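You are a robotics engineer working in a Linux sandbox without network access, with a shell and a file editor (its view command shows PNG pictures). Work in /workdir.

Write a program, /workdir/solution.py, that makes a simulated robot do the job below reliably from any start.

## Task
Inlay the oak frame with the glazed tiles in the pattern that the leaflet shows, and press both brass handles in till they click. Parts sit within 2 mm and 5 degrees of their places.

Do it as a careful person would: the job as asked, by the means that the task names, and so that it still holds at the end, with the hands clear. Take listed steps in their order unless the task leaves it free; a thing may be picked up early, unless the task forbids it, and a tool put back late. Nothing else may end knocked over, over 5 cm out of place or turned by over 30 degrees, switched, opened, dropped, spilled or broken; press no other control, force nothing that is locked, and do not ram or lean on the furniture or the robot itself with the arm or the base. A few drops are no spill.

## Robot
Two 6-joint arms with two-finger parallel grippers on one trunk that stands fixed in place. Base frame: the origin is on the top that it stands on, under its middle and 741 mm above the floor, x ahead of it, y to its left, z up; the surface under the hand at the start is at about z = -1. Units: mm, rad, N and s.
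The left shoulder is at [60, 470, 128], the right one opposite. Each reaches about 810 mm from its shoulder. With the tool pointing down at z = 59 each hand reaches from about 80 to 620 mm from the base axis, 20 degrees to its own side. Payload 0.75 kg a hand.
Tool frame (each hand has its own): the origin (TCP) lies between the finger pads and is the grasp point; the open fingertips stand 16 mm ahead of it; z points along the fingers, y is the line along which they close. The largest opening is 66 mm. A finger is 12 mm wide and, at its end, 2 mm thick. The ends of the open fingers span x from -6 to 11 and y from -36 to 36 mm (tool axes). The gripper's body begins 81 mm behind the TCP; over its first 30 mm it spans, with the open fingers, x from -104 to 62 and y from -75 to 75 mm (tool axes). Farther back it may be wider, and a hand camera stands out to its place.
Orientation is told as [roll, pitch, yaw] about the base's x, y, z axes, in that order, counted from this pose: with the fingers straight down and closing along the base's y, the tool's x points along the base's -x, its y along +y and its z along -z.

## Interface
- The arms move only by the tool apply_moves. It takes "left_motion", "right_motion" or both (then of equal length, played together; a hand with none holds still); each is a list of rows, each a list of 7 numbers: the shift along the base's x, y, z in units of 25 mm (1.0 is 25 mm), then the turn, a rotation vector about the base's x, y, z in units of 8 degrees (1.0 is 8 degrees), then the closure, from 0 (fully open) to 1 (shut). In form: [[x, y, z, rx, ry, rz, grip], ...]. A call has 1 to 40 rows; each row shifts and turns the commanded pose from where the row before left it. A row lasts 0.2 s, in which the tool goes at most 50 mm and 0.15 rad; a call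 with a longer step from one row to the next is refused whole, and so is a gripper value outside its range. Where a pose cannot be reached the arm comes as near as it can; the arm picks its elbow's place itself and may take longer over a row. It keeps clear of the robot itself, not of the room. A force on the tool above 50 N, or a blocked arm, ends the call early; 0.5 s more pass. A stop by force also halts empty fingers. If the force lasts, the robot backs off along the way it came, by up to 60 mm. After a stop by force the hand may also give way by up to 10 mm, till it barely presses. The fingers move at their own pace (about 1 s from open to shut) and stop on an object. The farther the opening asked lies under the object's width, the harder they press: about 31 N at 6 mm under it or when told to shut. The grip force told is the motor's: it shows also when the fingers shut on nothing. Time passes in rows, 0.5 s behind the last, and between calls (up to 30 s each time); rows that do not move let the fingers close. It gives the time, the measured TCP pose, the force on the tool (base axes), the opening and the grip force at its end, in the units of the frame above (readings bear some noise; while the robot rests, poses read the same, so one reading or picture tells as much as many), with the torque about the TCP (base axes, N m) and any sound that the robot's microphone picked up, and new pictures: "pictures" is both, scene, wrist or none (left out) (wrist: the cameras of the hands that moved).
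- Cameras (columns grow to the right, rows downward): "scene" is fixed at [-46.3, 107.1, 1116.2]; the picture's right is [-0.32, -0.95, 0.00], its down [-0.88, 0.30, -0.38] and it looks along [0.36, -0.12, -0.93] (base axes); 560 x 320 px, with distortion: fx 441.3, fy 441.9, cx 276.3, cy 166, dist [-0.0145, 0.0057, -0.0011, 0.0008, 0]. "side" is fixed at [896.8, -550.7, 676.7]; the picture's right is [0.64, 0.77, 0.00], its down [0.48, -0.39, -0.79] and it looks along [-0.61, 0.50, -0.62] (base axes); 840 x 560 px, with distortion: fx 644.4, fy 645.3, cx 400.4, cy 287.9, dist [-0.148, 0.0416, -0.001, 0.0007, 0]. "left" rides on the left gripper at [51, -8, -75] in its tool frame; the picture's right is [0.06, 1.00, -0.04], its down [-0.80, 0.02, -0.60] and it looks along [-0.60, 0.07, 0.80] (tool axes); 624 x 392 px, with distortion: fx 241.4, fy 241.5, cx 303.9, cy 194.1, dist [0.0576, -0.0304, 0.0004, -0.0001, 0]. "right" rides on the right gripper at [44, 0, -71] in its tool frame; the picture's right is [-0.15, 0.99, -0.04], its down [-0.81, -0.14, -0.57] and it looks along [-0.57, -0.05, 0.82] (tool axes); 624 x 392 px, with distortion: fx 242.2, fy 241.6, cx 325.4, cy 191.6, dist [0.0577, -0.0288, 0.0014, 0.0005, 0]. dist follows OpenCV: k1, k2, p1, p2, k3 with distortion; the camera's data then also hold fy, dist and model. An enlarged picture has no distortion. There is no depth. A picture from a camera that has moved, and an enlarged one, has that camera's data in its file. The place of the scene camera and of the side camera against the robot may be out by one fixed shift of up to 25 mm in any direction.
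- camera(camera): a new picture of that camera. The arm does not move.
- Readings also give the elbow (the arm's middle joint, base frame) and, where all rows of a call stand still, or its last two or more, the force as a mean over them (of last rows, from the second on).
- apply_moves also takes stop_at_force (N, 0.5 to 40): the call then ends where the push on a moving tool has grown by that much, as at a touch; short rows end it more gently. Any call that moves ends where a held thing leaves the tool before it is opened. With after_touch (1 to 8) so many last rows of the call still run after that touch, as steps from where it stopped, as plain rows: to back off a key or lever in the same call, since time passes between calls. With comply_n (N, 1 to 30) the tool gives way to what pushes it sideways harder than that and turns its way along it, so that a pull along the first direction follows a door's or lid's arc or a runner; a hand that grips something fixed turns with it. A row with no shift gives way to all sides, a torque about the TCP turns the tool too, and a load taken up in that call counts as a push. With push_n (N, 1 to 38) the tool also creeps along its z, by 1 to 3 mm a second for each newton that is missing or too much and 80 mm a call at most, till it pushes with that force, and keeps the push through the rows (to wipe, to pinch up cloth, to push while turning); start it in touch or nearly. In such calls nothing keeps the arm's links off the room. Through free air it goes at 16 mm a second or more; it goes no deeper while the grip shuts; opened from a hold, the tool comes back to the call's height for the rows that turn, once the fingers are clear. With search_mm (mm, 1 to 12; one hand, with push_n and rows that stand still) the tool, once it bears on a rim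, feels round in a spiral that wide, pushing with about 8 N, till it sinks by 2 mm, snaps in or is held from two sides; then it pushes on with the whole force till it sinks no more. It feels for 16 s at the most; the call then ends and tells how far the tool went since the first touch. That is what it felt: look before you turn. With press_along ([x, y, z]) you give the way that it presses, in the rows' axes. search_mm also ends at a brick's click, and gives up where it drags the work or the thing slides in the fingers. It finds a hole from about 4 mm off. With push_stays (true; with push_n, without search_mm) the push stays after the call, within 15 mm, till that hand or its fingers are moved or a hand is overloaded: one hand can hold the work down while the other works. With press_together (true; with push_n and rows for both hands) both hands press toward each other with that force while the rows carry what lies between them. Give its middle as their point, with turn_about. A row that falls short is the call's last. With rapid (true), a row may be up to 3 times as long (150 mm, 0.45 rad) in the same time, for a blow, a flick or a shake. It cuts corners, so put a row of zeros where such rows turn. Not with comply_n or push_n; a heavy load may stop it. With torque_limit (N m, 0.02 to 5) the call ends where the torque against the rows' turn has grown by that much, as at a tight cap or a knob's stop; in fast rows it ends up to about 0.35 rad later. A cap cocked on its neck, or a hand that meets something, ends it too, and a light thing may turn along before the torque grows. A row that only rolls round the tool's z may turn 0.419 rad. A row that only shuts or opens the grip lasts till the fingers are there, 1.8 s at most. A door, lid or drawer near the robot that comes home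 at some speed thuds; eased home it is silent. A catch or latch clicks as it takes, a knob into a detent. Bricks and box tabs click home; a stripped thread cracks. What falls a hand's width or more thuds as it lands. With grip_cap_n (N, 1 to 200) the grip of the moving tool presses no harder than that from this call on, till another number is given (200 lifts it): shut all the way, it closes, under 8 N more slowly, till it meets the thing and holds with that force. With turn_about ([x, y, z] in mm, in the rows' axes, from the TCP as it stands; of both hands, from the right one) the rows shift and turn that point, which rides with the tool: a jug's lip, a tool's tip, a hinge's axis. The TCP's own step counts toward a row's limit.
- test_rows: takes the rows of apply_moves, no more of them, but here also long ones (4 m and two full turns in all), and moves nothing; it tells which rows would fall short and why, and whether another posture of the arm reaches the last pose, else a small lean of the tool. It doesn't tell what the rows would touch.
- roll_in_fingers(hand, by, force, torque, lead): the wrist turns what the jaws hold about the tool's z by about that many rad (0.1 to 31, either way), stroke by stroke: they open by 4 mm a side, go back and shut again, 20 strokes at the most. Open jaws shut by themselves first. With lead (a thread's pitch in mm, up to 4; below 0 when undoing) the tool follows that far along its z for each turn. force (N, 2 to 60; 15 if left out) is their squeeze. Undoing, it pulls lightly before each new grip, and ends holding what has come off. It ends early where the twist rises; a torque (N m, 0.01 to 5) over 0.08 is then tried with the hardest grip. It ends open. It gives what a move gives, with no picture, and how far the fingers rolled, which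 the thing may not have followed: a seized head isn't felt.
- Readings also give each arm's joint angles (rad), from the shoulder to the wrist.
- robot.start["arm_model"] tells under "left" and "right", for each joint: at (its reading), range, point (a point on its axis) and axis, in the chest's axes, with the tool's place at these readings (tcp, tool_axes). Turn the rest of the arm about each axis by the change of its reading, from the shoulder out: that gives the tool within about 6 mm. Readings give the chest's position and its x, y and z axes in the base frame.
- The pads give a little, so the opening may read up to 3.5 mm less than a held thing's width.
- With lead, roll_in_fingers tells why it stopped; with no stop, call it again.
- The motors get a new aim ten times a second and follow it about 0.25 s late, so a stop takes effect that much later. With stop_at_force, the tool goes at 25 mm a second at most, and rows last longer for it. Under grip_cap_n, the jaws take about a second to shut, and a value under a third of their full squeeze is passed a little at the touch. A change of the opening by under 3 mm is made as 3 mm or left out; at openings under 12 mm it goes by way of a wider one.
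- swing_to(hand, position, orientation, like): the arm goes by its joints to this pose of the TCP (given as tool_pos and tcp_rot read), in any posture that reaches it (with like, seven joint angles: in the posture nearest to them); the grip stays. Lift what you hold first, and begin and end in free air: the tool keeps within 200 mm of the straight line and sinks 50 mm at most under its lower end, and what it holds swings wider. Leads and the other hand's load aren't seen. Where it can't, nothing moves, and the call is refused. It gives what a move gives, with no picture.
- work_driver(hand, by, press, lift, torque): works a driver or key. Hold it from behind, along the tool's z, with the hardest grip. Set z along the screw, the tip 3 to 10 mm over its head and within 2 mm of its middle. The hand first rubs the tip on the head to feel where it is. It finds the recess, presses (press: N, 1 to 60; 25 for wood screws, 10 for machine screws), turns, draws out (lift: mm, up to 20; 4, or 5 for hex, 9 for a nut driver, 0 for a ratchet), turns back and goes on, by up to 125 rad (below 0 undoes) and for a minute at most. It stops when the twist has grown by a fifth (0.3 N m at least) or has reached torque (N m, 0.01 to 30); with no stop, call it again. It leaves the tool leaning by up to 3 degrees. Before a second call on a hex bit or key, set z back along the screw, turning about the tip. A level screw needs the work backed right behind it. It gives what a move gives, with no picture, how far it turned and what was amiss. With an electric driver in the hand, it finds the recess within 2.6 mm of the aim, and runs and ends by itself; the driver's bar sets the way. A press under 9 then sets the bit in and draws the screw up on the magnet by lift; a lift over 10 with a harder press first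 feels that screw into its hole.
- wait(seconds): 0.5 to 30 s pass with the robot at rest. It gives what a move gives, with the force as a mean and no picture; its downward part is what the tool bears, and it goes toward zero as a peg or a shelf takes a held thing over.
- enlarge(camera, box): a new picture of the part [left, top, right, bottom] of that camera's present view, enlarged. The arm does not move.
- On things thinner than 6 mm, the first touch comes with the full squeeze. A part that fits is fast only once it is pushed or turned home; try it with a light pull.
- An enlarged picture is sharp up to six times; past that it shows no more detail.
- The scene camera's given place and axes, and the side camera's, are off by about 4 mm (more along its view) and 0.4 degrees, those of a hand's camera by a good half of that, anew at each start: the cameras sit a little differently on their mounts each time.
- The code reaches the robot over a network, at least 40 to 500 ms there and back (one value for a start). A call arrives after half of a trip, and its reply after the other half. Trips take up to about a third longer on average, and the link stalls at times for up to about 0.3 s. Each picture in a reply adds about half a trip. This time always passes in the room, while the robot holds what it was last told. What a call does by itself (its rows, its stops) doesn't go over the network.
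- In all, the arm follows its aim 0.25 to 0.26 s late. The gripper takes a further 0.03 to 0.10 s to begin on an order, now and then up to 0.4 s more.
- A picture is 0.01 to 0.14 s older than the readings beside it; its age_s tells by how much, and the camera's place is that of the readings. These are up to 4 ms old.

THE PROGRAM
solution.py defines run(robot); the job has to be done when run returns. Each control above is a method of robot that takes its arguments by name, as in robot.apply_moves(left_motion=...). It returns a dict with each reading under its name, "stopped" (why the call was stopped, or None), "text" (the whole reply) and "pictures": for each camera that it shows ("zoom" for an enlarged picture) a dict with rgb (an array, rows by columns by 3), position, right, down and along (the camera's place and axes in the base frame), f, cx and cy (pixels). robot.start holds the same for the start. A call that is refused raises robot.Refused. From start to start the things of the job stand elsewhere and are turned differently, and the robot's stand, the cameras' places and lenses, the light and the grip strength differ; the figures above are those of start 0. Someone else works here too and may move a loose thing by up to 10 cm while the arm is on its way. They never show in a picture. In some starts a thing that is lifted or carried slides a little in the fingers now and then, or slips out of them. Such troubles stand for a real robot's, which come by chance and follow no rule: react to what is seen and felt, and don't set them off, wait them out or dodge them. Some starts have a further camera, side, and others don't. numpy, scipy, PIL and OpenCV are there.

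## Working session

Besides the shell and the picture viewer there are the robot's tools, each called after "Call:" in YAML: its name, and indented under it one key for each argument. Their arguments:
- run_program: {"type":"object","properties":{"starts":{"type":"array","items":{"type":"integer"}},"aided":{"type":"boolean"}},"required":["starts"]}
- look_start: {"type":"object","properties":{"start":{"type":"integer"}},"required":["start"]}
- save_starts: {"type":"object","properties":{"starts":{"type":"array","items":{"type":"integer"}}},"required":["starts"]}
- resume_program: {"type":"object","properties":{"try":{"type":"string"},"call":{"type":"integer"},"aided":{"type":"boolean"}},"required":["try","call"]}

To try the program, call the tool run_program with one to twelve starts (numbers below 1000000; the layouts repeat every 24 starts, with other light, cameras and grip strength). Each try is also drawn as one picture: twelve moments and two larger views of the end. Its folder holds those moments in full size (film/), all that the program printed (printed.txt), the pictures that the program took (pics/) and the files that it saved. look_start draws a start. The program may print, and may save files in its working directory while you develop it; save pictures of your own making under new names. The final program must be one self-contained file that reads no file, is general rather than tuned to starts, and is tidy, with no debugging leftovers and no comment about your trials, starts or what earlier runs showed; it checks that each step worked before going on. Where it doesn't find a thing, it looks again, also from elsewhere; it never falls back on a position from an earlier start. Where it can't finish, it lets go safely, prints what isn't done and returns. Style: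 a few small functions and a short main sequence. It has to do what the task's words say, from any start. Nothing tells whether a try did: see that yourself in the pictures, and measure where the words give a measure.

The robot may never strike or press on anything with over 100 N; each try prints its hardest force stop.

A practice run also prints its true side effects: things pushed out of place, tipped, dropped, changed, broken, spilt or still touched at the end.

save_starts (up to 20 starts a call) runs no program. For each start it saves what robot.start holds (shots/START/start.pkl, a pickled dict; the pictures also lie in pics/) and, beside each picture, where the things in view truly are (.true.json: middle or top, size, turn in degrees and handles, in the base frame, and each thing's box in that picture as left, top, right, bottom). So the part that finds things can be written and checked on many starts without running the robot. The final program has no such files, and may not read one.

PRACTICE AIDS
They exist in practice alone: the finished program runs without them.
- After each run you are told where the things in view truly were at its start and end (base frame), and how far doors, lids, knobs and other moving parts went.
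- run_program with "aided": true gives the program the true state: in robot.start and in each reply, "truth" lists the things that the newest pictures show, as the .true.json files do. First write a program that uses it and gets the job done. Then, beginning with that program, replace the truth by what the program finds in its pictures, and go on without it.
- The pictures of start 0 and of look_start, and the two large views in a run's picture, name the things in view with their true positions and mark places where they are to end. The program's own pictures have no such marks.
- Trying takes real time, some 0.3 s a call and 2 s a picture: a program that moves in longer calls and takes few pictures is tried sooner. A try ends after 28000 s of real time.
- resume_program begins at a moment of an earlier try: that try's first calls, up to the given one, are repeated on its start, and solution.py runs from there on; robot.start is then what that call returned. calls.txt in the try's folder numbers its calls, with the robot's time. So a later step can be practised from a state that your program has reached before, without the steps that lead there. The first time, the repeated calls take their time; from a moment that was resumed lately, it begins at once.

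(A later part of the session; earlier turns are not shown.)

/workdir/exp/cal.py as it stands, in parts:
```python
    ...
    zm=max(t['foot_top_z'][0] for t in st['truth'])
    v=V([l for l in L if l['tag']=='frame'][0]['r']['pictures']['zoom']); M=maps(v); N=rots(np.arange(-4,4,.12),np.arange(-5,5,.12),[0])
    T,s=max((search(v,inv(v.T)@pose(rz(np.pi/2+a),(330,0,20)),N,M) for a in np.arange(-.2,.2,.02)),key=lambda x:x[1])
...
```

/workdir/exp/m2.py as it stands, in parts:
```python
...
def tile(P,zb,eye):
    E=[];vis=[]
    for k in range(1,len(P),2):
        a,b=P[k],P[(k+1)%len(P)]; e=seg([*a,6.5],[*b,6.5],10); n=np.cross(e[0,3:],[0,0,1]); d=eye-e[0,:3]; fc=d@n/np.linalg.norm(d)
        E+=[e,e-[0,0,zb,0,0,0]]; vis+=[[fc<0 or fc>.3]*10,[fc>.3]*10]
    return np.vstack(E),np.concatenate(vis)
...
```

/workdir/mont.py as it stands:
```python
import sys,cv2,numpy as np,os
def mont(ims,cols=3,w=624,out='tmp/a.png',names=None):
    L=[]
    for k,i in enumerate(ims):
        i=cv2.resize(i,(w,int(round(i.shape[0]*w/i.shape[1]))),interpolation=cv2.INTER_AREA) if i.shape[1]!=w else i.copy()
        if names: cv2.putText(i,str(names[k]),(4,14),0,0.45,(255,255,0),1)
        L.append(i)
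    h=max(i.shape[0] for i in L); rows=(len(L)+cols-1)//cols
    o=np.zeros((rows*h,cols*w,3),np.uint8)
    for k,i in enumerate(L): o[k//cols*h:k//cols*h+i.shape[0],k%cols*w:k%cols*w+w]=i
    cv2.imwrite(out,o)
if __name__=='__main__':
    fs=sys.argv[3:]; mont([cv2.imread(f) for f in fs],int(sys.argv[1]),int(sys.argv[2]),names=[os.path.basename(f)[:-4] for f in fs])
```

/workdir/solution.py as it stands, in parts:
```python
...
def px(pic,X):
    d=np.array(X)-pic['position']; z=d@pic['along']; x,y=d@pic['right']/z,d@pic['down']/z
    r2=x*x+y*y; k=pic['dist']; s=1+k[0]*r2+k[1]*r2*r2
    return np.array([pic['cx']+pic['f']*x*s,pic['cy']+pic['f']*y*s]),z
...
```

```bash
cd /workdir; python3 - <<'E'
import json,glob,os
for i in (0,24,48,1,25,12,36,20,44,1004):
    T=json.load(open(f'/workdir/shots/{i}/pics/000_scene.true.json'))['things']
    print(i,os.path.exists(f'/workdir/shots/{i}/pics/000_side.png'),[(*map(int,t['centre']),int(t['yaw']),t['tilt']) for t in T[::4]])
E
python3 mont.py 3 560 shots/{0,24,48,12,36,1,20,44,25}/pics/000_scene.png
```

```text
0 True [(490, -364, 17, -142, 0), (219, -390, 17, 144, 0), (339, -253, 17, 167, 0), (423, -447, 8, 125, 17)]
24 True [(490, -364, 17, -142, 0), (219, -390, 17, 144, 0), (339, -253, 17, 167, 0), (423, -448, 8, 124, 17)]
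48 True [(490, -364, 17, -142, 0), (218, -390, 17, 144, 0), (339, -253, 17, 167, 0), (423, -457, 5, 127, 0)]
1 True [(347, 411, 14, -57, 0), (382, -220, 14, -140, 0), (557, -350, 2, 60, 0), (455, -532, 2, -155, 0)]
25 True [(347, 411, 14, -57, 0), (382, -220, 14, -140, 0), (557, -350, 2, 60, 0), (455, -532, 2, -155, 0)]
12 True [(305, -312, 11, 3, 0), (289, 422, 11, 133, 0), (483, -268, 11, 116, 0), (465, 420, 11, 14, 0)]
36 True [(305, -312, 11, 3, 0), (289, 422, 11, 133, 0), (483, -268, 11, 116, 0), (465, 420, 11, 14, 0)]
20 True [(425, -288, 10, 77, 0), (150, -230, 4, 64, 12), (378, 240, 10, -92, 0), (462, -384, 10, -174, 0)]
44 True [(425, -288, 10, 77, 0), (149, -230, 4, 63, 12), (378, 240, 10, -92, 0), (462, -384, 10, -174, 0)]
1004 True [(425, -288, 10, 77, 0), (148, -230, 4, 65, 11), (378, 240, 10, -92, 0), (462, -384, 10, -174, 0)]
```

View /workdir/tmp/a.png

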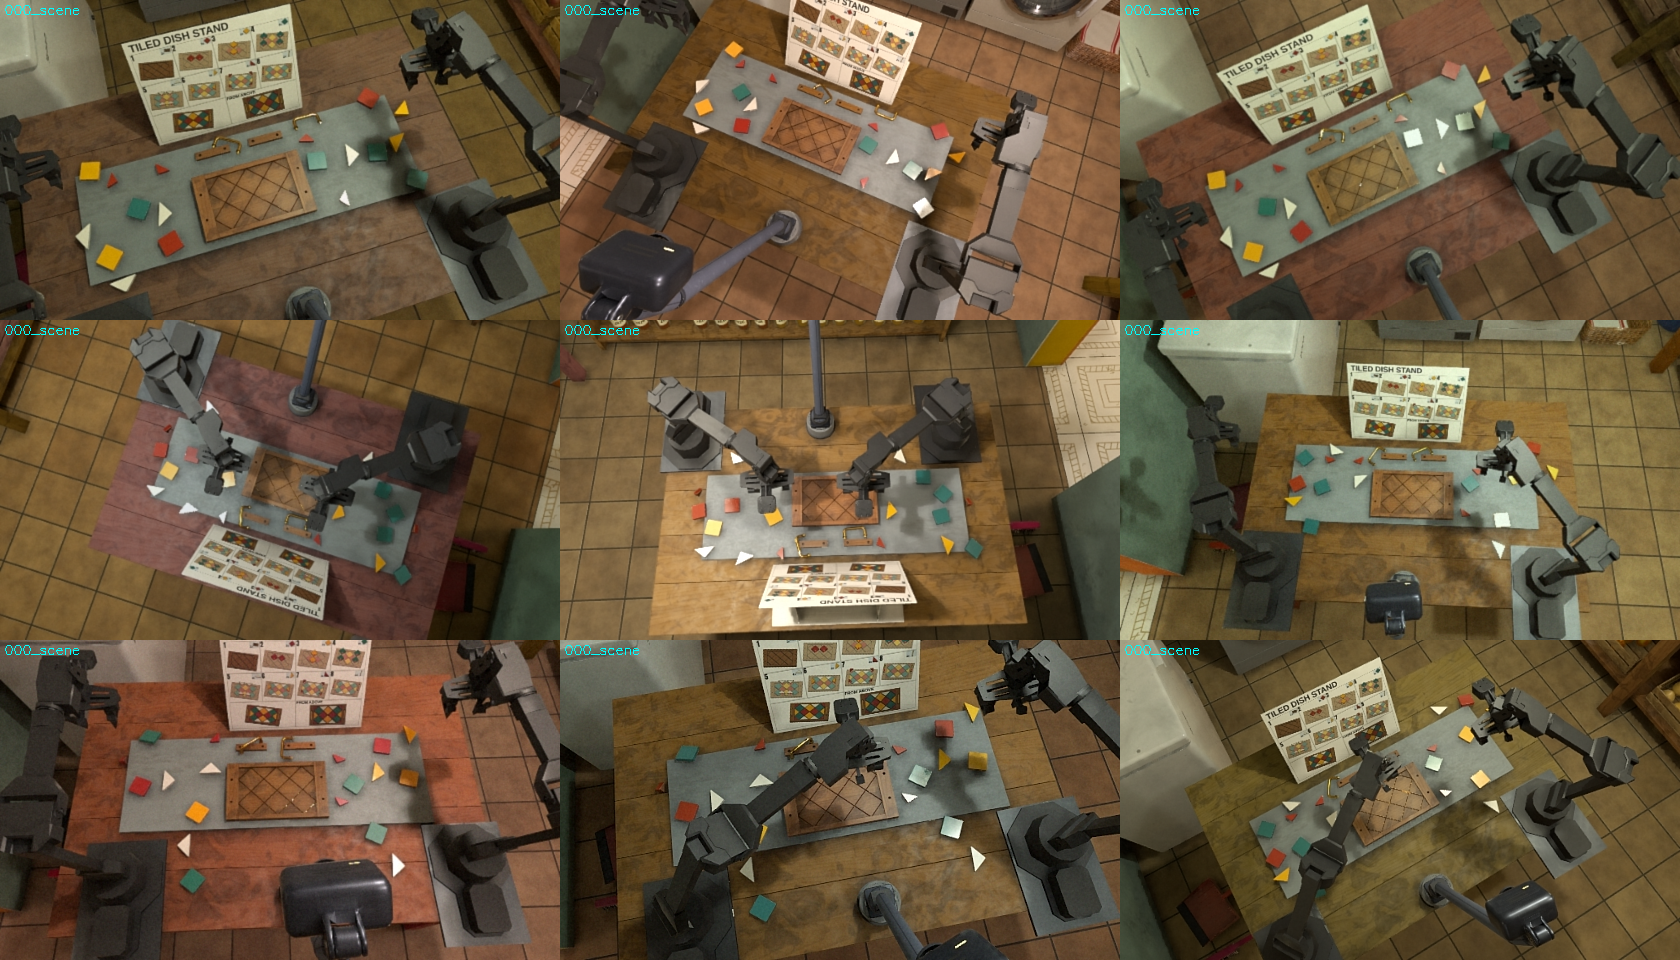

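```bash
cd /workdir; df -h . | tail -1; free -g | head -2; mkdir -p src
cat > src/00_head.py <<'E'
"""Inlay the oak frame with the glazed tiles and press both brass handles in.

Lengths are in mm, angles in rad, poses are 4 x 4 matrices in the base frame.
"""
from itertools import product

import cv2
import numpy as np
from scipy.optimize import least_squares
from scipy.spatial.transform import Rotation

X, Y, Z = np.eye(3)
DEG = np.pi / 180
inv, norm = np.linalg.inv, np.linalg.norm


class Trouble(Exception):
    """A step did not work out."""


# ---------------------------------------------------------------- poses

def pose(shift=(0, 0, 0), turn=(0, 0, 0)):
    """Pose from a shift and a rotation vector."""
    result = np.eye(4)
    result[:3, :3] = cv2.Rodrigues(np.array(turn, float))[0]
    result[:3, 3] = shift
    return result


def turned(turn):
    return pose(turn=turn)


def carry(by, points):
    return np.asarray(points, float) @ by[:3, :3].T + by[:3, 3]


def moved(start, change):
    """The pose shifted by change[:3] and turned about its own origin by change[3:]."""
    result = turned(change[3:]) @ start
    result[:3, 3] = start[:3, 3] + change[:3]
    return result


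def between(start, end):
    """The change, as `moved` takes it, that leads from one pose to the other."""
    turn = Rotation.from_matrix(end[:3, :3] @ start[:3, :3].T).as_rotvec()
    return np.concatenate([end[:3, 3] - start[:3, 3], turn])


def raised(start, height):
    return pose(height * Z) @ start


def heading(vector):
    return np.arctan2(vector[1], vector[0])


def unit(vectors):
    return vectors / np.maximum(norm(vectors, axis=-1, keepdims=True), 1e-9)


def grid(*axes):
    return np.array(list(product(*axes)), float)


DOWN = turned(np.pi * Y)
E
cat > src/10_shapes.py <<'E'
# ---------------------------------------------------------------- the kit's shapes

PITCH = 76.0                            # diagonal of a square pocket
INNER, OUTER = (113.1, 75.1), (146.9, 88.9)     # half sizes of the frame's rim
RIM, BOARD, MAT = 8.8, 10.0, 12.0       # rim over floor, floor over mat, mat over table
HOLE = (133.0, 35.0)
THICK = 13.0                            # of a tile
RIB=(1.0,2.3,4.0)

def line(start, end, spacing=3.0, margin=2.0):
    """Samples of a straight edge: rows of point and direction."""
    start, end = np.array(start, float), np.array(end, float)
    length, way = norm(end - start), unit(end - start)
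    steps = np.linspace(margin, length - margin, max(2, int(length / spacing)))
    return np.c_[start + np.outer(steps, way), np.tile(way, (len(steps), 1))]


def ring(centre, radius, count=16):
    """Samples of a level circle."""
    angles = np.linspace(0, 2 * np.pi, count, endpoint=False)
    spokes = np.c_[np.cos(angles), np.sin(angles), 0 * angles]
    return np.c_[centre + radius * spokes, np.cross(Z, spokes)]


def sides(outline):
    """Start, end and outward normal of each side of an anticlockwise outline."""
    points = np.c_[outline, np.zeros(len(outline))]
    return [(a, b, np.cross(unit(b - a), Z)) for a, b in zip(points, np.roll(points, -1, 0))]


def rectangle(half):
    return np.array([(1, 1), (-1, 1), (-1, -1), (1, -1)]) * np.array(half, float)


class FrameShape:
    """The frame; its origin is the middle of its floor, x runs along its length."""
    corners = grid((-OUTER[0], OUTER[0]), (-OUTER[1], OUTER[1]), (-BOARD, RIM))

    def edges(self, eye):
        upper = [ring((x, y, RIM), 3.35) for x, y in rectangle(HOLE)]
        lower = []
        for a, b, out in sides(rectangle(OUTER)):
            upper.append(line(a + RIM * Z, b + RIM * Z))
        for a, b, out in sides(rectangle(INNER)):
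            upper.append(line(a + RIM * Z, b + RIM * Z))
        for centre in grid((-1, 0, 1), (-0.5, 0.5)):
            for a, b, out in sides(PITCH * (centre + [(0.5, 0), (0, 0.5), (-0.5, 0), (0, -0.5)])):
                slant = (eye - a) @ out / eye[2]
                profile = np.array([(-RIB[0], 0), (-RIB[0], RIB[1]), (0, RIB[2]), (RIB[0], RIB[1]), (RIB[0], 0)])
                across = profile @ (1, -slant)
                for side, height in profile[[across.argmin(), across.argmax()]]:
                    lower.append(line(a, b, 5, 6) + np.r_[side * out + height * Z, 0, 0, 0])
        lower = np.vstack(lower)
        sight = eye - lower[:, :3]
        at_rim = lower[:, :2] + sight[:, :2] * (RIM - lower[:, 2:3]) / sight[:, 2:]
        return np.vstack(upper + [lower[(abs(at_rim) + 1 < INNER).all(1)]])
E
cat > src/20_vision.py <<'E'
# ---------------------------------------------------------------- fitting shapes to pictures

WAYS = 12       # edge directions told apart in the rough search


def camera_pose(picture):
    axes = np.array([picture["right"], picture["down"], picture["along"]]).T
    return pose(picture["position"], Rotation.from_matrix(axes).as_rotvec())


class View:
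    """An undistorted picture, where it was taken from, and which pixels are of use."""

    def __init__(self, picture, camera):
        self.rgb, self.camera = picture["rgb"], camera
        self.f, self.centre = picture["f"], np.array([picture["cx"], picture["cy"]])
        self.size = np.array(self.rgb.shape[1::-1])
        logs = np.log(cv2.GaussianBlur(self.rgb.astype(np.float32), (0, 0), 0.8) + 15)
        self.tones = logs - 0.45 * logs.mean(2, keepdims=True)      # colour counts more than shade
        self.clear = np.zeros(self.rgb.shape[:2], np.uint8)
        self.clear[3:-3, 3:-3] = 1

    def pixels(self, points):
        local = carry(inv(self.camera), points)
        return self.centre + self.f * local[..., :2] / np.maximum(local[..., 2:], 1)

    def ground(self, pixels, height):
        """Where the pixels' rays meet the level plane at this height."""
        flat = (np.atleast_2d(pixels) - self.centre) / self.f
        rays = np.c_[flat, np.ones(len(flat))] @ self.camera[:3, :3].T
        eye = self.camera[:3, 3]
        return eye + rays * (height - eye[2]) / np.minimum(rays[:, 2:], -1e-3)

    def cover(self, points):
        """Mask of the points' convex hull."""
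        hull = cv2.convexHull(np.clip(self.pixels(points), -9999, 9999).round().astype(np.int32))
        return cv2.fillConvexPoly(np.zeros_like(self.clear), hull, 1)

    def hide(self, points):
        self.clear = self.clear & ~cv2.dilate(self.cover(points), np.ones((5, 5)))

    def shows(self, pixels):
        columns, rows = np.clip(pixels, 0, self.size - 1).astype(int).T
        return self.clear[rows, columns] > 0

    def outline(self, shape, place):
        """Points, pixels and picture normals of the shape's edges that this view shows."""
        edges = shape.edges(carry(inv(place), self.camera[:3, 3]))
        points = carry(place, edges[:, :3])
        pixels = self.pixels(points)
        along = unit(self.pixels(points + 0.1 * edges[:, 3:] @ place[:3, :3].T) - pixels)
        seen = self.shows(pixels)
        return points[seen], pixels[seen], along[seen, ::-1] * (1, -1)

    def edge_offsets(self, pixels, normals, reach):
        """How far along each normal the picture has an edge; nan where it has none."""
        steps = np.arange(-np.ceil(reach) - 1, np.ceil(reach) + 1.1, 0.5)
        profile = 0
        for aside in range(-2, 3):
            starts = pixels + aside * normals[:, ::-1] * (1, -1)
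            spots = (starts[:, None] + steps[:, None] * normals[:, None]).astype(np.float32)
            profile = profile + cv2.remap(self.tones, spots, None, cv2.INTER_LINEAR,
                                          borderMode=cv2.BORDER_REPLICATE) / 5
        slope = norm(profile[:, 2:] - profile[:, :-2], axis=2)
        before, here, after = slope[:, :-2], slope[:, 1:-1], slope[:, 2:]
        places = steps[2:-2] + 0.25 * (before - after) / np.minimum(before - 2 * here + after, -1e-6)
        worth = (here >= before) * (here > after) * (here > 0.016) * np.sqrt(here)
        worth = worth * np.exp(-(steps[2:-2] / reach) ** 2)
        return np.where(worth.max(1) > 0, places[np.arange(len(worth)), worth.argmax(1)], np.nan)

    def edge_maps(self, shrink):
        """For each edge direction, how near such an edge is, in the picture shrunk so much."""
        tones = cv2.resize(self.tones, None, fx=1 / shrink, fy=1 / shrink, interpolation=cv2.INTER_AREA)
        hidden = cv2.resize(self.clear.astype(np.float32), tones.shape[1::-1], interpolation=cv2.INTER_AREA) < 0.99
        dx, dy = (cv2.Sobel(tones, cv2.CV_32F, *order) / 8 for order in ((1, 0), (0, 1)))
        xx, yy, xy = (dx * dx).sum(2), (dy * dy).sum(2), (dx * dy).sum(2)
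        maps = []
        for angle in np.arange(WAYS) * np.pi / WAYS:
            across = abs(xx * np.cos(angle) ** 2 + yy * np.sin(angle) ** 2 + xy * np.sin(2 * angle))
            strength = np.sqrt(across) - 2 * np.sqrt(abs(xx + yy - across)) - 0.005
            strength = np.tanh(np.maximum(strength, 0) / 0.06).astype(np.float32)
            maps.append(np.where(hidden, 0.2, cv2.GaussianBlur(strength * ~hidden, (0, 0), 1.0)))
        return np.array(maps)


def fit(views, shape, place, reach=8.0, spread=(10.0, 10 * DEG), prior=None):
    """Pull the shape's edges onto the pictures' edges, starting within `reach` pixels.

    `spread` tells how far the pose may be from the prior, in shift and turn or for each of
    the six ways. Gives the pose and the share of the edges that were found.
    """
    prior = place if prior is None else prior
    hold = np.diag(np.repeat(spread, 6 // len(spread)) ** -2.0)
    for reach in [*np.geomspace(reach, 2, 5), 2]:
        slopes, offsets = [np.zeros((0, 6))], [[]]
        for view in views:
            points, pixels, normals = view.outline(shape, place)
            if len(points):
                depth = carry(inv(view.camera), points)[:, 2:]
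                pull = np.c_[view.f * normals, -(normals * (pixels - view.centre)).sum(1)]
                pull = pull / depth @ view.camera[:3, :3].T
                slopes.append(np.c_[pull, np.cross(points - place[:3, 3], pull)])
                offsets.append(view.edge_offsets(pixels, normals, reach))
        slopes, offsets = np.vstack(slopes), np.concatenate(offsets)
        count, found = len(offsets), np.isfinite(offsets)
        if found.sum() < 12:
            return place, 0.0
        slopes, offsets, change = slopes[found], offsets[found], np.zeros(6)
        back = hold @ between(place, prior)
        for scale in np.geomspace(reach, max(0.5, reach / 5), 8):
            weighted = slopes.T / (1 + ((offsets - slopes @ change) / scale) ** 2) / (2 * scale) ** 2
            change = np.linalg.solve(weighted @ slopes + hold, weighted @ offsets + back)
        place = moved(place, change)
    return place, (abs(offsets - slopes @ change) < 1).sum() / count


def search(view, shape, guesses, radius, grain=1.5, count=4):
    """Slide each guessed pose over the picture by up to `radius` mm; gives the best few."""
    depth = carry(inv(view.camera), guesses[0][:3, 3])[2]
    shrink = max(1.0, grain * view.f / depth)
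    span = int(radius * view.f / depth / shrink) + 1
    maps = np.pad(view.edge_maps(shrink), ((0, 0), (span, span + 1), (span, span + 1)), constant_values=0.2)
    windows = np.lib.stride_tricks.sliding_window_view(maps, (2 * span + 1,) * 2, axis=(1, 2))
    results = []
    for guess in guesses:
        _, pixels, normals = view.outline(shape, guess)
        if len(pixels) >= 12:
            ways = np.round(heading(normals.T) * WAYS / np.pi).astype(int) % WAYS
            columns, rows = ((pixels + 0.5) / shrink).astype(int).T
            thin = slice(None, None, 1 + len(ways) // 150)
            scores = windows[ways[thin], rows[thin], columns[thin]].mean(0)
            row, column = np.unravel_index(scores.argmax(), scores.shape)
            slide = np.array([column - span, row - span, 0]) * shrink * depth / view.f
            results.append((scores.max(), pose(view.camera[:3, :3] @ slide) @ guess))
    return [place for _, place in sorted(results, key=lambda result: -result[0])[:count]]


def best_fit(views, shape, guesses, **options):
    fits = [fit(views, shape, guess, **options) for guess in guesses]
    return max(fits, key=lambda result: result[1], default=(None, 0.0))


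class Camera:
    """One of the robot's cameras; all its pictures are taken enlarged, so without distortion."""

    def __init__(self, robot, name):
        self.robot, self.name = robot, name
        self.whole = robot.camera(camera=name)["pictures"][name]

    def look(self, camera, points=None, margin=0.0):
        """A view from the pose `camera` that takes in the points, or else all there is."""
        whole = View(self.whole, camera)
        middle, half = whole.size / 2, whole.size / 2
        if points is not None:
            around = np.reshape(points, (-1, 1, 3)) + margin * np.vstack([np.eye(3), -np.eye(3)])
            pixels = np.clip(whole.pixels(around.reshape(-1, 3)), 0, whole.size)
            half = half * np.clip((np.ptp(pixels, axis=0) / whole.size).max(), 1 / 6, 1)
            middle = np.clip((pixels.min(0) + pixels.max(0)) / 2, half, whole.size - half)
        box = np.r_[middle - half, middle + half].round().tolist()
        return View(self.robot.enlarge(camera=self.name, box=box)["pictures"]["zoom"], camera)
E
cat > src/30_arm.py <<'E'
# ---------------------------------------------------------------- the arms

JOINTS = [0, 1, 3, 4, 5, 6]             # the readings that belong to real joints
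TICK = 2 * np.pi / 4096                 # step of a joint's encoder
OPEN = 66.0
TIP = np.array([2.5, 0, 16])            # middle of the fingertips in the tool frame


def finger(side, width):
    """Corners of a finger in the tool frame."""
    corners = np.vstack([grid((-5, 10), (-1, 3), [17]), grid((-26, 30), (-1, 28), [-45])])
    return (corners + width / 2 * Y) * (1, side, 1)


class Arm:
    """An arm with its camera. Its poses are true ones, corrected by `zero` and `mount`."""

    def __init__(self, robot, name):
        self.robot, self.name, self.side = robot, name, 1 if name == "left" else -1
        model, chest = robot.start["arm_model"][name], np.round(robot.start["chest position"])
        self.rest, self.range = np.array(model["at"])[JOINTS], np.array(model["range"])[JOINTS]
        self.axes = unit(np.array(model["axis"])[JOINTS])
        self.pivots = np.array(model["point"])[JOINTS] + chest
        self.tool = pose(model["tcp"] + chest, Rotation.from_matrix(np.array(model["tool_axes"]).T).as_rotvec())
        self.zero = np.zeros(6)         # true joint angles less their readings
        self.lag = np.zeros((2, 6))     # learnt part of the joints' lag, going down and going up
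        self.camera = Camera(robot, name)
        self.read(robot.wait(seconds=0.5))
        self.mount = inv(self.pose) @ camera_pose(self.camera.whole)
        self.opening = self.width
        self.aim = None                 # joint angles of the commanded pose, where known

    def read(self, reply):
        self.joints = np.round(np.array(reply[self.name + "_joint angles"])[JOINTS] / TICK) * TICK
        self.width = reply[self.name + "_width"]
        self.force = np.array(reply[self.name + "_wrist_force"])

    def chain(self, joints):
        """Tool pose, joint axes and points on them at these joint angles."""
        link, axes, pivots = np.eye(4), [], []
        for axis, pivot, angle in zip(self.axes, self.pivots, joints - self.rest):
            axes.append(link[:3, :3] @ axis)
            pivots.append(carry(link, pivot))
            swing = turned(axis * angle)
            swing[:3, 3] = pivot - swing[:3, :3] @ pivot
            link = link @ swing
        return link @ self.tool, np.array(axes), np.array(pivots)

    def pose_at(self, joints):
        return self.chain(joints + self.zero)[0]

    @property
    def pose(self):
        return self.pose_at(self.joints)

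    def solve(self, goal, near=None):
        """Joint readings that put the tool at the goal, or None if it is out of reach."""
        joints = near
        if near is None:
            waist = heading(carry(goal, -200 * Z) - self.pivots[0]) * self.axes[0, 2]
            joints = np.array([waist, 0.2, 1.4, 0, 1.5, 0])
            tool, axes, _ = self.chain(joints)
            joints[5] = between(tool, goal)[3:] @ axes[5]
        for _ in range(25):
            tool, axes, pivots = self.chain(joints + self.zero)
            error = between(tool, goal) * (1, 1, 1, 200, 200, 200)
            if abs(error).max() < 0.02:
                if near is None:
                    joints[5] = (joints[5] + np.pi) % (2 * np.pi) - np.pi
                margin = 0.15 if near is None else 0.04
                inside = (self.range[:, 0] + margin < joints) & (joints < self.range[:, 1] - margin)
                return joints if inside.all() and joints[2] > 0.3 + 2 * margin else None
            slopes = np.c_[np.cross(axes, tool[:3, 3] - pivots), 200 * axes]
            change = np.linalg.solve(slopes @ slopes.T + np.eye(6), slopes @ error)
            joints = joints + change / max(1, abs(change).max() / 0.5)
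        return None

    def anchor(self):
        """Make the commanded pose known by commanding the pose that the arm has."""
        self.aim = self.joints - self.sag(self.joints, np.zeros(6))
        tool = self.chain(self.aim)[0]
        angles = Rotation.from_matrix((tool @ DOWN)[:3, :3]).as_euler("xyz")
        self.read(self.robot.swing_to(hand=self.name, position=tool[:3, 3].tolist(), orientation=angles.tolist(),
                                      like=np.insert(self.aim, 2, 0).tolist()))

    def sag(self, joints, way):
        """How far weight and friction keep the joints from their aim as they move this way."""
        pivots = self.chain(joints)[2]
        outward = np.r_[np.cos(joints[0]), np.sin(joints[0]) * self.axes[0, 2], 0]
        load = (0.0076 * (pivots[2] - pivots[1]) + 0.011 * (pivots[4] - pivots[1])) @ outward
        weight = np.array([0, 3 * load, 6.5, 0, 0, 0]) / 1000 + self.lag.mean(0)
        friction = np.array([2.2, 5 + 1.5 * abs(load), 8, 3.7, 4, 3]) / 1000 + (self.lag[0] - self.lag[1]) / 2
        return weight - way * friction

    def rows(self, aims, start):
        tools = [self.chain(joints)[0] for joints in [start, *aims]]
        closure = float(np.clip(1 - self.opening / OPEN, 0, 1))
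        return [(between(a, b) / np.repeat([25, 8 * DEG], 3)).tolist() + [closure] for a, b in zip(tools, tools[1:])]

    def send(self, aims, **options):
        """Command these joint aims one after the other; gives the last reply."""
        for first in range(0, len(aims), 40):
            batch = aims[first:first + 40]
            reply = self.robot.apply_moves(**{self.name + "_motion": self.rows(batch, self.aim)}, **options)
            self.read(reply)
            self.aim = batch[-1]
            if reply["stopped"]:
                self.anchor()
                raise Trouble(f"the {self.name} arm was stopped: {reply['stopped']}")
        return reply

    def follow(self, path, free=True):
        """Take the joints along the path, each aimed so far ahead that it does move."""
        aims, last, way = [], self.joints, None
        for joints in path:
            way = np.sign(joints - last) * (abs(joints - last) > 3e-4)
            if not aims and len(path) > 1:
                aims.append(last - self.sag(last, 0.6 * way))
            aims.append(joints - self.sag(joints, way))
            last = joints
        far = abs(path[-1] - [self.joints, *path][max(0, len(path) - 2)]) > 0.006
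        reply = self.send(self.paced(aims))
        if free:
            miss = np.clip(self.joints - path[-1], -0.008, 0.008)
            self.lag += 0.2 * miss * far * np.array([way < 0, way > 0])
        return reply

    def paced(self, aims):
        """The aims with more put in between where a step would be too long for a row."""
        result = []
        for start, end in zip([self.aim, *aims], aims):
            change = between(self.chain(start)[0], self.chain(end)[0])
            steps = int(max(norm(change[:3]) / 46, norm(change[3:]) / 0.146)) + 1
            result += list(np.linspace(start, end, steps + 1)[1:])
        return result

    def path(self, goals, near):
        result = []
        for goal in goals:
            near = self.solve(goal, near)
            if near is None:
                raise Trouble(f"out of the {self.name} arm's reach")
            result.append(near)
        return result

    def straight(self, goal, start, stride=25.0):
        """Joint path along a straight line, `stride` mm a row."""
        here = self.pose_at(start)
        change = between(here, goal)
        steps = int(max(norm(change[:3]) / stride, norm(change[3:]) / 0.12)) + 1
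        return self.path([moved(here, change * (step + 1) / steps) for step in range(steps)], start)

    def move(self, goal, stride=25.0, free=True):
        return self.follow(self.straight(goal, self.joints, stride), free)

    def route(self, goal, height):
        """Joint path up to `height` at least, across to over the goal and down to it."""
        start, end = (raised(tool, max(0, height - tool[2, 3])) for tool in (self.pose, goal))
        path, last = self.straight(start, self.joints), self.solve(end)
        if last is None:
            raise Trouble(f"out of the {self.name} arm's reach")
        first = path[-1]
        tools = [self.pose_at(joints) for joints in np.linspace(first, last, 7)]
        swing = 6 * max(norm(between(a, b)[3:]) for a, b in zip(tools, tools[1:]))
        steps = int(max(norm(end[:3, 3] - start[:3, 3]) / 40, swing / 0.135)) + 1
        for share in np.linspace(0, 1, steps + 1)[1:]:
            joints = first + share * (last - first)
            tool = self.pose_at(joints)
            tool[:3, 3] = start[:3, 3] + share * (end[:3, 3] - start[:3, 3])
            outward = tool[:2, 3] - self.pivots[0, :2]
            tool[:2, 3] += unit(outward) * max(0, 230 - norm(outward)) * np.sin(share * np.pi)
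            path += self.path([tool], joints)
        return path + (self.straight(goal, last) if end[2, 3] > goal[2, 3] else [])

    def travel(self, goal, height):
        self.follow(self.route(goal, height))

    def settle(self, goal, within=0.6, tries=10):
        """Bring the tool to rest at the goal; the wrist alone takes out the last sideways error."""
        for _ in range(tries):
            tool, axes, pivots = self.chain(self.joints + self.zero)
            error = between(tool, goal)
            level = abs(error[:3] @ tool[:3, 2]) < within + 0.3 and norm(np.cross(error[3:], tool[:3, 2])) < DEG
            if level and norm(np.cross(error[:3], tool[:3, 2])) < within and abs(error[3:] @ tool[:3, 2]) < within * DEG:
                return True
            if level and abs(self.joints[4]) > 0.5:
                slopes = np.c_[np.cross(axes, tool[:3, 3] - pivots), 20 * axes][3:]
                change = np.r_[0, 0, 0, np.linalg.lstsq(slopes.T, error * np.repeat([1, 20], 3), rcond=None)[0]]
            else:
                change = self.path([goal], self.joints)[0] - self.joints
            self.follow([self.joints + change * (abs(change) > 0.001)], free=False)
        return False

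    def grip(self, opening):
        """Open or shut the fingers to this opening and wait till they are there."""
        waits = 1 + int(abs(opening - self.width) / 14)
        self.opening = opening
        return self.send([self.aim] * waits)

    def look(self, points=None, margin=0.0):
        view = self.camera.look(self.pose @ self.mount, points, margin)
        for side in (-1, 1):
            view.hide(carry(self.pose, finger(side, self.width)))
        return view

    def park(self):
        spot = pose((190, self.side * 680, 200), self.side * Z) @ DOWN
        if norm(between(self.pose, spot)[:3]) > 30:
            self.travel(spot, 150)
E
cat > src/40_calib.py <<'E'
# ---------------------------------------------------------------- calibration on the frame

FRAME = FrameShape()


def find_frame(scene):
    """The frame's pose as the scene camera sees it from its given place."""
    middle = np.array([330.0, 0, 20])
    view = scene.look(camera_pose(scene.whole), middle + grid((-190, 190), (-290, 290), [0]))
    guesses = [pose(middle + rise * Z, yaw * DEG * Z) for yaw in range(60, 121, 2) for rise in (-20, 20)]
    place, found = best_fit([view], FRAME, search(view, FRAME, guesses, 150, 2), spread=(50, DEG))
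    if found < 0.6:
        raise Trouble("the frame was not found")
    view = scene.look(view.camera, carry(place, FRAME.corners), 10)
    return fit([view], FRAME, place, 4, (30, 30, 30, 0.2 * DEG, 0.2 * DEG, DEG),
               pose(place[:3, 3], heading(place[:, 0]) * Z))[0]


def sight_frame(view, frame):
    """The frame's pose in the camera's own axes, where the camera may be some degrees out."""
    maps = view.edge_maps(2)
    turns = Rotation.from_rotvec(grid(np.arange(-9, 9.1, 0.6), np.arange(-9, 9.1, 0.6), np.arange(-9, 9.1, 1.5)) * DEG)
    guesses = []
    for shift in 14 * np.vstack([0 * Z, np.eye(3), -np.eye(3)]):
        points, _, normals = view.outline(FRAME, pose(shift) @ frame)
        thin = slice(None, None, 1 + len(points) // 150)
        ways = np.round(heading(normals[thin].T) * WAYS / np.pi).astype(int) % WAYS
        local = carry(inv(view.camera), points[thin]) @ turns.inv().as_matrix()
        pixels = (view.centre + view.f * local[..., :2] / local[..., 2:]) / 2
        pixels = np.clip(pixels, 0, view.size // 2 - 1).astype(int)
        best = turns[maps[ways, pixels[..., 1], pixels[..., 0]].sum(1).argmax()]
        guesses.append(view.camera @ turned(best.as_rotvec()) @ inv(view.camera) @ pose(shift) @ frame)
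    place, found = best_fit([view], FRAME, guesses, spread=(50, 20 * DEG))
    return inv(view.camera) @ place if found > 0.6 else None


def adjust(arms, mounts, sightings, frame):
    """Fit joint zeros, camera mounts and the frame's pose to the sightings; gives that pose."""
    spread = np.r_[np.tile(np.r_[np.array([1, 1, 1, 3, 3, 3]) * DEG, [2.5] * 3, [0.3 * DEG] * 3], 2), 20, 20, 20, DEG]

    def errors(values):
        for arm, mount, own in zip(arms, mounts, (values * spread)[:24].reshape(2, 12)):
            arm.zero, arm.mount = own[:6], moved(mount, own[6:])
        place = moved(frame, np.insert((values * spread)[24:], 3, (0, 0)))
        misses = [between(arm.pose_at(joints) @ arm.mount @ seen, place) / np.repeat([0.4, 0.15 * DEG], 3)
                  for arm, joints, seen in sightings]
        return np.concatenate([values, *misses])

    values = least_squares(errors, np.zeros(len(spread)), loss="soft_l1", f_scale=2, max_nfev=25).x
    print('   rms',errors(values)[28:].reshape(-1,6).std(0).round(2),(values*spread)[24:].round(2)) #DEV
    errors(values)
    return moved(frame, np.insert((values * spread)[24:], 3, (0, 0)))


def calibrate(arms, frame):
    """Let both hands view the frame in several postures, to learn where they truly are."""
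    mounts, sightings = [arm.mount for arm in arms], []
    rough = frame = pose(frame[:3, 3], heading(frame[:, 0]) * Z)
    for arm in arms:
        # distance, offset to the arm's side, then yaw, pitch and roll in degrees
        for distance, aside, yaw, pitch, roll in [
                (170, 50, 70, -10, 0), (130, 40, 0, 0, 0), (110, 50, -40, 10, 20), (120, 40, 20, 0, 35),
                (110, 30, 90, -30, 0), (70, 60, 100, 5, 0), (110, 60, 130, 0, -25), (70, 70, 180, 0, 0)]:
            target = frame[:3, 3] + arm.side * aside * Y
            tool = pose(target, -arm.side * yaw * DEG * Z) @ turned(np.array([-arm.side * roll, pitch, 0]) * DEG)
            tool = tool @ DOWN @ pose(-distance * Z)
            if arm.solve(tool) is not None:
                arm.travel(tool, 0)
                seen = sight_frame(arm.look(), frame)
                print(arm.name,distance,yaw,seen is not None,between(arm.pose,tool).round(2)) #DEV
                if seen is not None:
                    sightings.append((arm, arm.joints, seen))
                    frame = adjust(arms, mounts, sightings, rough)
        arm.park()
        if sum(sighting[0] is arm for sighting in sightings) < 4:
            raise Trouble(f"the {arm.name} hand does not see the frame")
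    return frame
E
cat > build.py <<'E'
import sys,glob,re
mode=sys.argv[1]
parts=[open(f).read().strip('\n') for f in sorted(glob.glob('/workdir/src/*.py'))]
s='\n\n\n'.join(parts)+'\n'
if mode=='final':
    s=''.join(l for l in s.splitlines(True) if '#DEV' not in l)
else:
    for f in sys.argv[2:]: s+='\n\n'+open(f).read()
    s+='\n\n'+open('/workdir/exp/recorder.py').read()
open('/workdir/tmp/lib.py' if mode=='lib' else '/workdir/solution.py','w').write(s)
E
cat > exp/recorder.py <<'E'
import pickle, time, traceback, builtins
np.set_printoptions(suppress=True,linewidth=200,precision=2)
REC=[]; KEEP=[]
def print(*a,**k): builtins.print('[%d]'%len(REC),*a,**k)
def keep(tag,view=None,**k):
    KEEP.append(dict(tag=tag,n=getattr(view,'n',None),camera=None if view is None else view.camera,clear=None if view is None else cv2.imencode('.png',view.clear)[1],**k))
_vi=View.__init__
def _init(self,picture,camera): _vi(self,picture,camera); self.n=picture.get('n')
View.__init__=_init
class Recorder:
    def __init__(s,robot): s._r=robot; s.start=robot.start; s.Refused=robot.Refused; s.nz=0
    def __getattr__(s,name):
        def call(**kw):
            try: r=getattr(s._r,name)(**kw)
            except s.Refused as e: REC.append((name,kw,str(e))); raise
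            if 'zoom' in r.get('pictures',{}): r['pictures']['zoom']['n']=s.nz; s.nz+=1
            if r.get('truth'): s.truth=r['truth']
            REC.append((name,kw,{k:({c:{a:b for a,b in p.items() if a!='rgb' or c!='zoom'} for c,p in v.items()} if k=='pictures' else v) for k,v in r.items()}))
            return r
        return call
_run=globals().get('run')
def run(robot):
    t0=time.time(); c0=time.process_time()
    try: _run(Recorder(robot))
    except Exception: print(traceback.format_exc())
    finally:
        pickle.dump((robot.start,REC,KEEP),open('rec.pkl','wb')); print('real',round(time.time()-t0),'cpu',round(time.process_time()-c0)); builtins.print(' '*3200)
E
cat > exp/e_geom.py <<'E'
def run(robot):
    arms=[Arm(robot,'left'),Arm(robot,'right')]; scene=Camera(robot,'scene')
    for a in arms: a.anchor(); a.park()
    seen=find_frame(scene); print(seen)
    frame=calibrate(arms,seen); print(frame)
    for a in arms: print(a.zero/DEG,a.mount[:3,3],a.lag*1000)
    keep('cal',frame=frame,arms={a.name:(a.zero,a.mount) for a in arms})
    L,R=arms
    def tour(a,tag,Xc,size,poses):
        for dist,yaw,pitch,roll in poses:
            tool=pose(Xc,yaw*DEG*Z)@turned(np.array([roll,pitch,0])*DEG)@DOWN@pose(-dist*Z)
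            if a.solve(tool) is None: continue
            a.travel(tool,0); n=len(REC); ok=a.settle(tool); print(tag,'settle',ok,len(REC)-n,between(a.pose,tool)*[1,1,1,57,57,57])
            keep(tag,a.look([Xc],size),arm=a.name,tool=a.pose,X=Xc)
    P=[(55,0,0,0),(55,-90,-25,0),(55,90,20,0),(55,-150,-20,0),(50,40,-35,0)]
    tour(L,'square',(261,276,20),45,P); tour(L,'large',(340,271,20),40,P); tour(L,'small',(478,390,20),28,P)
    tour(L,'rib',carry(frame,(76,0,0)),45,[(45,-45,-30,0),(45,-135,0,0),(45,-45,28,0),(45,45,10,0),(45,0,-20,0)])
    tour(L,'rib',carry(frame,(125,-55,5)),45,[(45,-45,-30,0),(45,135,-25,0),(45,90,25,0)])
    L.travel(pose((420,250,110),0*Z)@turned(.3*Y)@DOWN,0)
    for w in (66,50,30,10,0,30,66):
        L.grip(w); print(w,L.width)
        keep('finger',L.look(),width=L.width,tool=L.pose); keep('tip',L.look(carry(L.pose,[(0,-w/2,8),(0,w/2,8)]),15),width=L.width,tool=L.pose)
    L.park()
    R.travel(pose((400,-200,150))@DOWN,0)
    tour(R,'handle',(463,-168,18),55,[(75,0,-5,0),(75,70,-15,0),(75,-70,0,10),(70,0,-35,0),(75,110,-25,0)])
E
python3 build.py dev exp/e_geom.py; rm runs/008*/log.pkl
```

```text
/dev/vda        252G  2.5G   79G   3% /
               total        used        free      shared  buff/cache   available
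Mem:               3           0           3           0           0           3
```

Call:
run_program:
  starts: [0]
  aided: true

```text
start 0: the program ran to its end; ended at 335 s after 221 calls; force stops 0; side effects: none; picture: runs/011_start0/film.png
truly, at the start (base frame, mm): red square tile middle [490.0, -364.0, 17.0], turned -142.0 degrees; red square tile middle [261.0, 276.0, 17.0], turned -76.0 degrees; yellow square tile middle [521.0, 436.0, 17.0], turned -16.0 degrees; yellow square tile middle [274.0, 429.0, 17.0], turned 138.0 degrees; teal square tile middle [219.0, -390.0, 17.0], turned 144.0 degrees; teal square tile middle [354.0, -154.0, 17.0], turned 78.0 degrees; teal square tile middle [324.0, -320.0, 17.0], turned 164.0 degrees; teal square tile middle [376.0, 334.0, 17.0], turned -32.0 degrees; white large triangle tile middle [339.0, -253.0, 17.0], turned 167.0 degrees; white large triangle tile middle [349.0, 485.0, 17.0], turned -16.0 degrees; white large triangle tile middle [340.0, 271.0, 17.0], turned 165.0 degrees; white large triangle tile middle [198.0, 411.0, 5.0], turned 94.0 degrees; yellow large triangle tile middle [423.0, -447.0, 8.0], turned 125.0 degrees; yellow large triangle tile middle [342.0, -380.0, 17.0], turned -44.0 degrees; red small triangle tile middle [418.0, -147.0, 17.0], turned 117.0 degrees; red small triangle tile middle [478.0, 390.0, 17.0], turned 17.0 degrees
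truly, at the end (base frame, mm): red square tile middle [490.0, -364.0, 17.0], turned -142.0 degrees; red square tile middle [261.0, 276.0, 17.0], turned -76.0 degrees; yellow square tile middle [521.0, 436.0, 17.0], turned -16.0 degrees; yellow square tile middle [274.0, 429.0, 17.0], turned 138.0 degrees; teal square tile middle [219.0, -390.0, 17.0], turned 144.0 degrees; teal square tile middle [354.0, -154.0, 17.0], turned 78.0 degrees; teal square tile middle [324.0, -320.0, 17.0], turned 164.0 degrees; teal square tile middle [376.0, 334.0, 17.0], turned -32.0 degrees; white large triangle tile middle [339.0, -253.0, 17.0], turned 167.0 degrees; white large triangle tile middle [349.0, 485.0, 17.0], turned -16.0 degrees; white large triangle tile middle [387.0, 216.0, 17.0], turned 165.0 degrees; white large triangle tile middle [198.0, 411.0, 5.0], turned 94.0 degrees; yellow large triangle tile middle [423.0, -447.0, 8.0], turned 125.0 degrees; yellow large triangle tile middle [342.0, -380.0, 17.0], turned -44.0 degrees; red small triangle tile middle [418.0, -147.0, 17.0], turned 117.0 degrees; red small triangle tile middle [478.0, 390.0, 17.0], turned 17.0 degrees
```

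```bash
cd /workdir; d=$(ls -d runs/* | tail -1); cat $d/printed.txt | sed 's/  */ /g'
```

```text
[11] [[ 0.04 -1. -0. 325.02]
 [ 1. 0.04 -0. 45.57]
 [ 0. -0. 1. 12.48]
 [ 0. 0. 0. 1. ]]
[13] left 170 70 True [-0.19 -1.02 0.39 -0. -0. -0. ]
[13] rms [0. 0. 0. 0. 0. 0.] [-10.09 -9.71 6.9 0. ]
[15] left 130 0 True [-0.25 0.3 0.1 0. 0. -0. ]
[15] rms [0.03 0.14 0.12 0.13 0.3 0.08] [-9.07 -9.12 9.17 -0. ]
[17] left 110 -40 True [ 0.67 0.07 0.46 -0. -0. -0. ]
[17] rms [0.56 0.24 0.4 0.45 0.21 0.26] [ -8.35 -10.24 8.01 -0. ]
[19] left 120 20 True [-0.44 -0.26 0.95 -0. 0. -0. ]
[19] rms [0.6 0.41 0.65 0.35 0.86 0.13] [ -9.38 -10.73 8.36 -0. ]
[21] left 110 90 True [ 0.29 -0.88 1.05 -0.01 -0. 0. ]
[21] rms [0.49 0.38 0.59 0.64 0.96 0.28] [ -9.65 -10.92 9.18 -0. ]
[23] left 70 100 True [ 1.12 1.32 -0.26 0.01 -0. -0. ]
[23] rms [0.48 0.39 0.57 0.87 0.91 0.5 ] [ -9.05 -10.69 7.64 -0. ]
[25] left 110 130 True [-0.34 -0.22 0.61 -0. -0. -0. ]
[25] rms [0.86 0.37 0.61 0.98 0.99 0.48] [ -9.73 -11.1 7.94 -0. ]
[27] left 70 180 True [-0.21 -0.42 1.19 0. -0. -0. ]
[27] rms [1.04 0.44 0.56 1.01 1.68 0.74] [ -9.64 -10.85 6.95 -0. ]
[30] right 170 70 True [ 1.16 -0.6 0.62 0. -0. -0. ]
[30] rms [0.99 0.42 0.52 0.94 1.59 0.69] [-5.43 -8.4 7.11 0.01]
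[32] right 130 0 True [ 0.36 -0.29 -0.83 0. 0. -0. ]
[32] rms [0.95 0.4 0.51 0.9 1.51 0.71] [-3.21 -6.99 7.26 0.01]
[34] right 110 -40 True [ 1.46 0.17 0.8 0. -0. -0. ]
[34] rms [0.97 0.38 0.57 0.94 1.46 0.72] [-4.46 -7.36 7.64 0.01]
[36] right 120 20 True [-0.28 0.3 1.08 0.01 0. 0.01]
[36] rms [0.94 0.5 0.63 0.96 1.39 0.69] [-4.53 -7.2 7.88 0.01]
[38] right 110 90 True [ 0.15 1.25 0.81 0. 0. -0. ]
[38] rms [0.94 0.82 0.73 0.9 1.36 0.73] [-5.26 -7.73 7.78 0.01]
[40] right 70 100 True [ 1.57 -0.35 0.83 -0. 0. -0. ]
[40] rms [0.99 0.89 0.78 0.85 1.34 0.73] [-5.67 -7.99 8.36 0.01]
[42] right 110 130 True [ 0.92 0.13 0.99 0. -0. 0. ]
[42] rms [0.98 1.05 0.76 0.81 1.41 0.71] [-5.89 -8.2 8.91 0. ]
[44] right 70 180 True [-0.21 0.25 0.17 -0. 0. 0. ]
[44] rms [0.98 0.98 0.74 0.85 1.38 0.73] [-5.83 -8.18 8.97 0.01]
[45] [[ 0.03 -1. 0. 319.19]
 [ 1. 0.03 0. 37.4 ]
 [ 0. 0. 1. 21.45]
 [ 0. 0. 0. 1. ]]
[45] [-0.96 -0.28 0.05 2.19 0.05 -1.21] [ 49.04 -5.97 -75.35] [[ 0.44 0.54 3.13 0.12 -0.3 1.72]
 [-0.49 -1.09 1.18 -0.52 -3.55 0.69]]
[45] [ 0.58 -0.45 0.61 -1.17 -1.74 4.18] [ 42.57 -1.27 -68.42] [[-0.42 0.1 2.86 -0.36 -0.28 0.94]
 [ 1.31 -0.72 1.29 -0.76 -2.14 -1.77]]
[48] square settle True 2 [ 0.32 0.27 -0.64 -0.11 0.03 0.17]
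[52] square settle True 2 [ 0.4 0.43 0.7 -0.1 0.03 0.13]
[55] square settle True 1 [ 0.1 0.54 0.26 -0.31 -0.23 0.31]
[59] square settle True 2 [ 0.07 0.14 0.78 -0.22 -0.73 0.52]
[62] square settle True 1 [-0.19 -0.03 0.56 -0.01 -0.3 -0.22]
[67] large settle True 3 [-0.06 0.22 0.4 -0.35 -0.45 0.13]
[71] large settle True 2 [-0.11 0.68 0.31 0.07 -0.16 0.16]
[83] large settle False 10 [-0.61 1.1 -0.03 -0.67 0.04 -0.16]
[89] large settle True 4 [-0.15 -0.05 -0.08 -0.23 0.11 -0.06]
[101] large settle False 10 [ 0.66 -0.09 0.36 -0.16 0.18 -0.16]
[105] small settle True 2 [ 0.59 0.08 0.54 0.05 -0.14 0. ]
[109] small settle True 2 [-0.2 -0.6 -0.18 -0.19 0.05 0.13]
[114] small settle True 3 [-0.15 0.24 -0.14 -0.19 0.4 -0.15]
[126] small settle False 10 [0.58 1.24 0.87 0.01 0.12 0.17]
[130] small settle True 2 [ 0.34 0.31 0.38 -0.18 0.94 -0.2 ]
[137] rib settle True 5 [-0.14 0.73 0.35 -0.03 -0.02 -0.1 ]
[149] rib settle False 10 [-0.54 -0.45 0.71 -0.23 0.18 -0.35]
[156] rib settle True 5 [ 0.36 0.14 0.83 0.11 -0.03 -0. ]
[161] rib settle True 3 [-0.34 0.39 0.53 0.06 0.13 0.2 ]
[165] rib settle True 2 [ 0.09 0.15 0.4 -0.16 0.18 -0.27]
[171] rib settle True 4 [ 0.28 -0.03 0.33 -0.48 0.01 0.27]
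[176] rib settle True 3 [0.14 0.49 0.61 0.11 0.1 0.07]
[179] 66 66.1
[182] 50 49.9
[185] 30 29.9
[188] 10 9.9
[191] 0 0.0
[194] 30 29.9
[197] 66 66.1
[203] handle settle True 1 [-0.14 -0.02 0.12 -0.07 0.09 0.36]
[206] handle settle True 1 [ 0.41 0.25 -0.27 0.38 0.51 0.27]
[212] handle settle True 4 [ 0.53 0.14 -0.77 -0.11 -0.15 0.29]
[217] handle settle True 3 [ 0.18 -0.35 0.12 0.02 0.31 0.15]
[220] handle settle True 1 [ 0.16 -0.16 0.67 -0.06 -0.26 0.14]
[221] real 213 cpu 23
 
```

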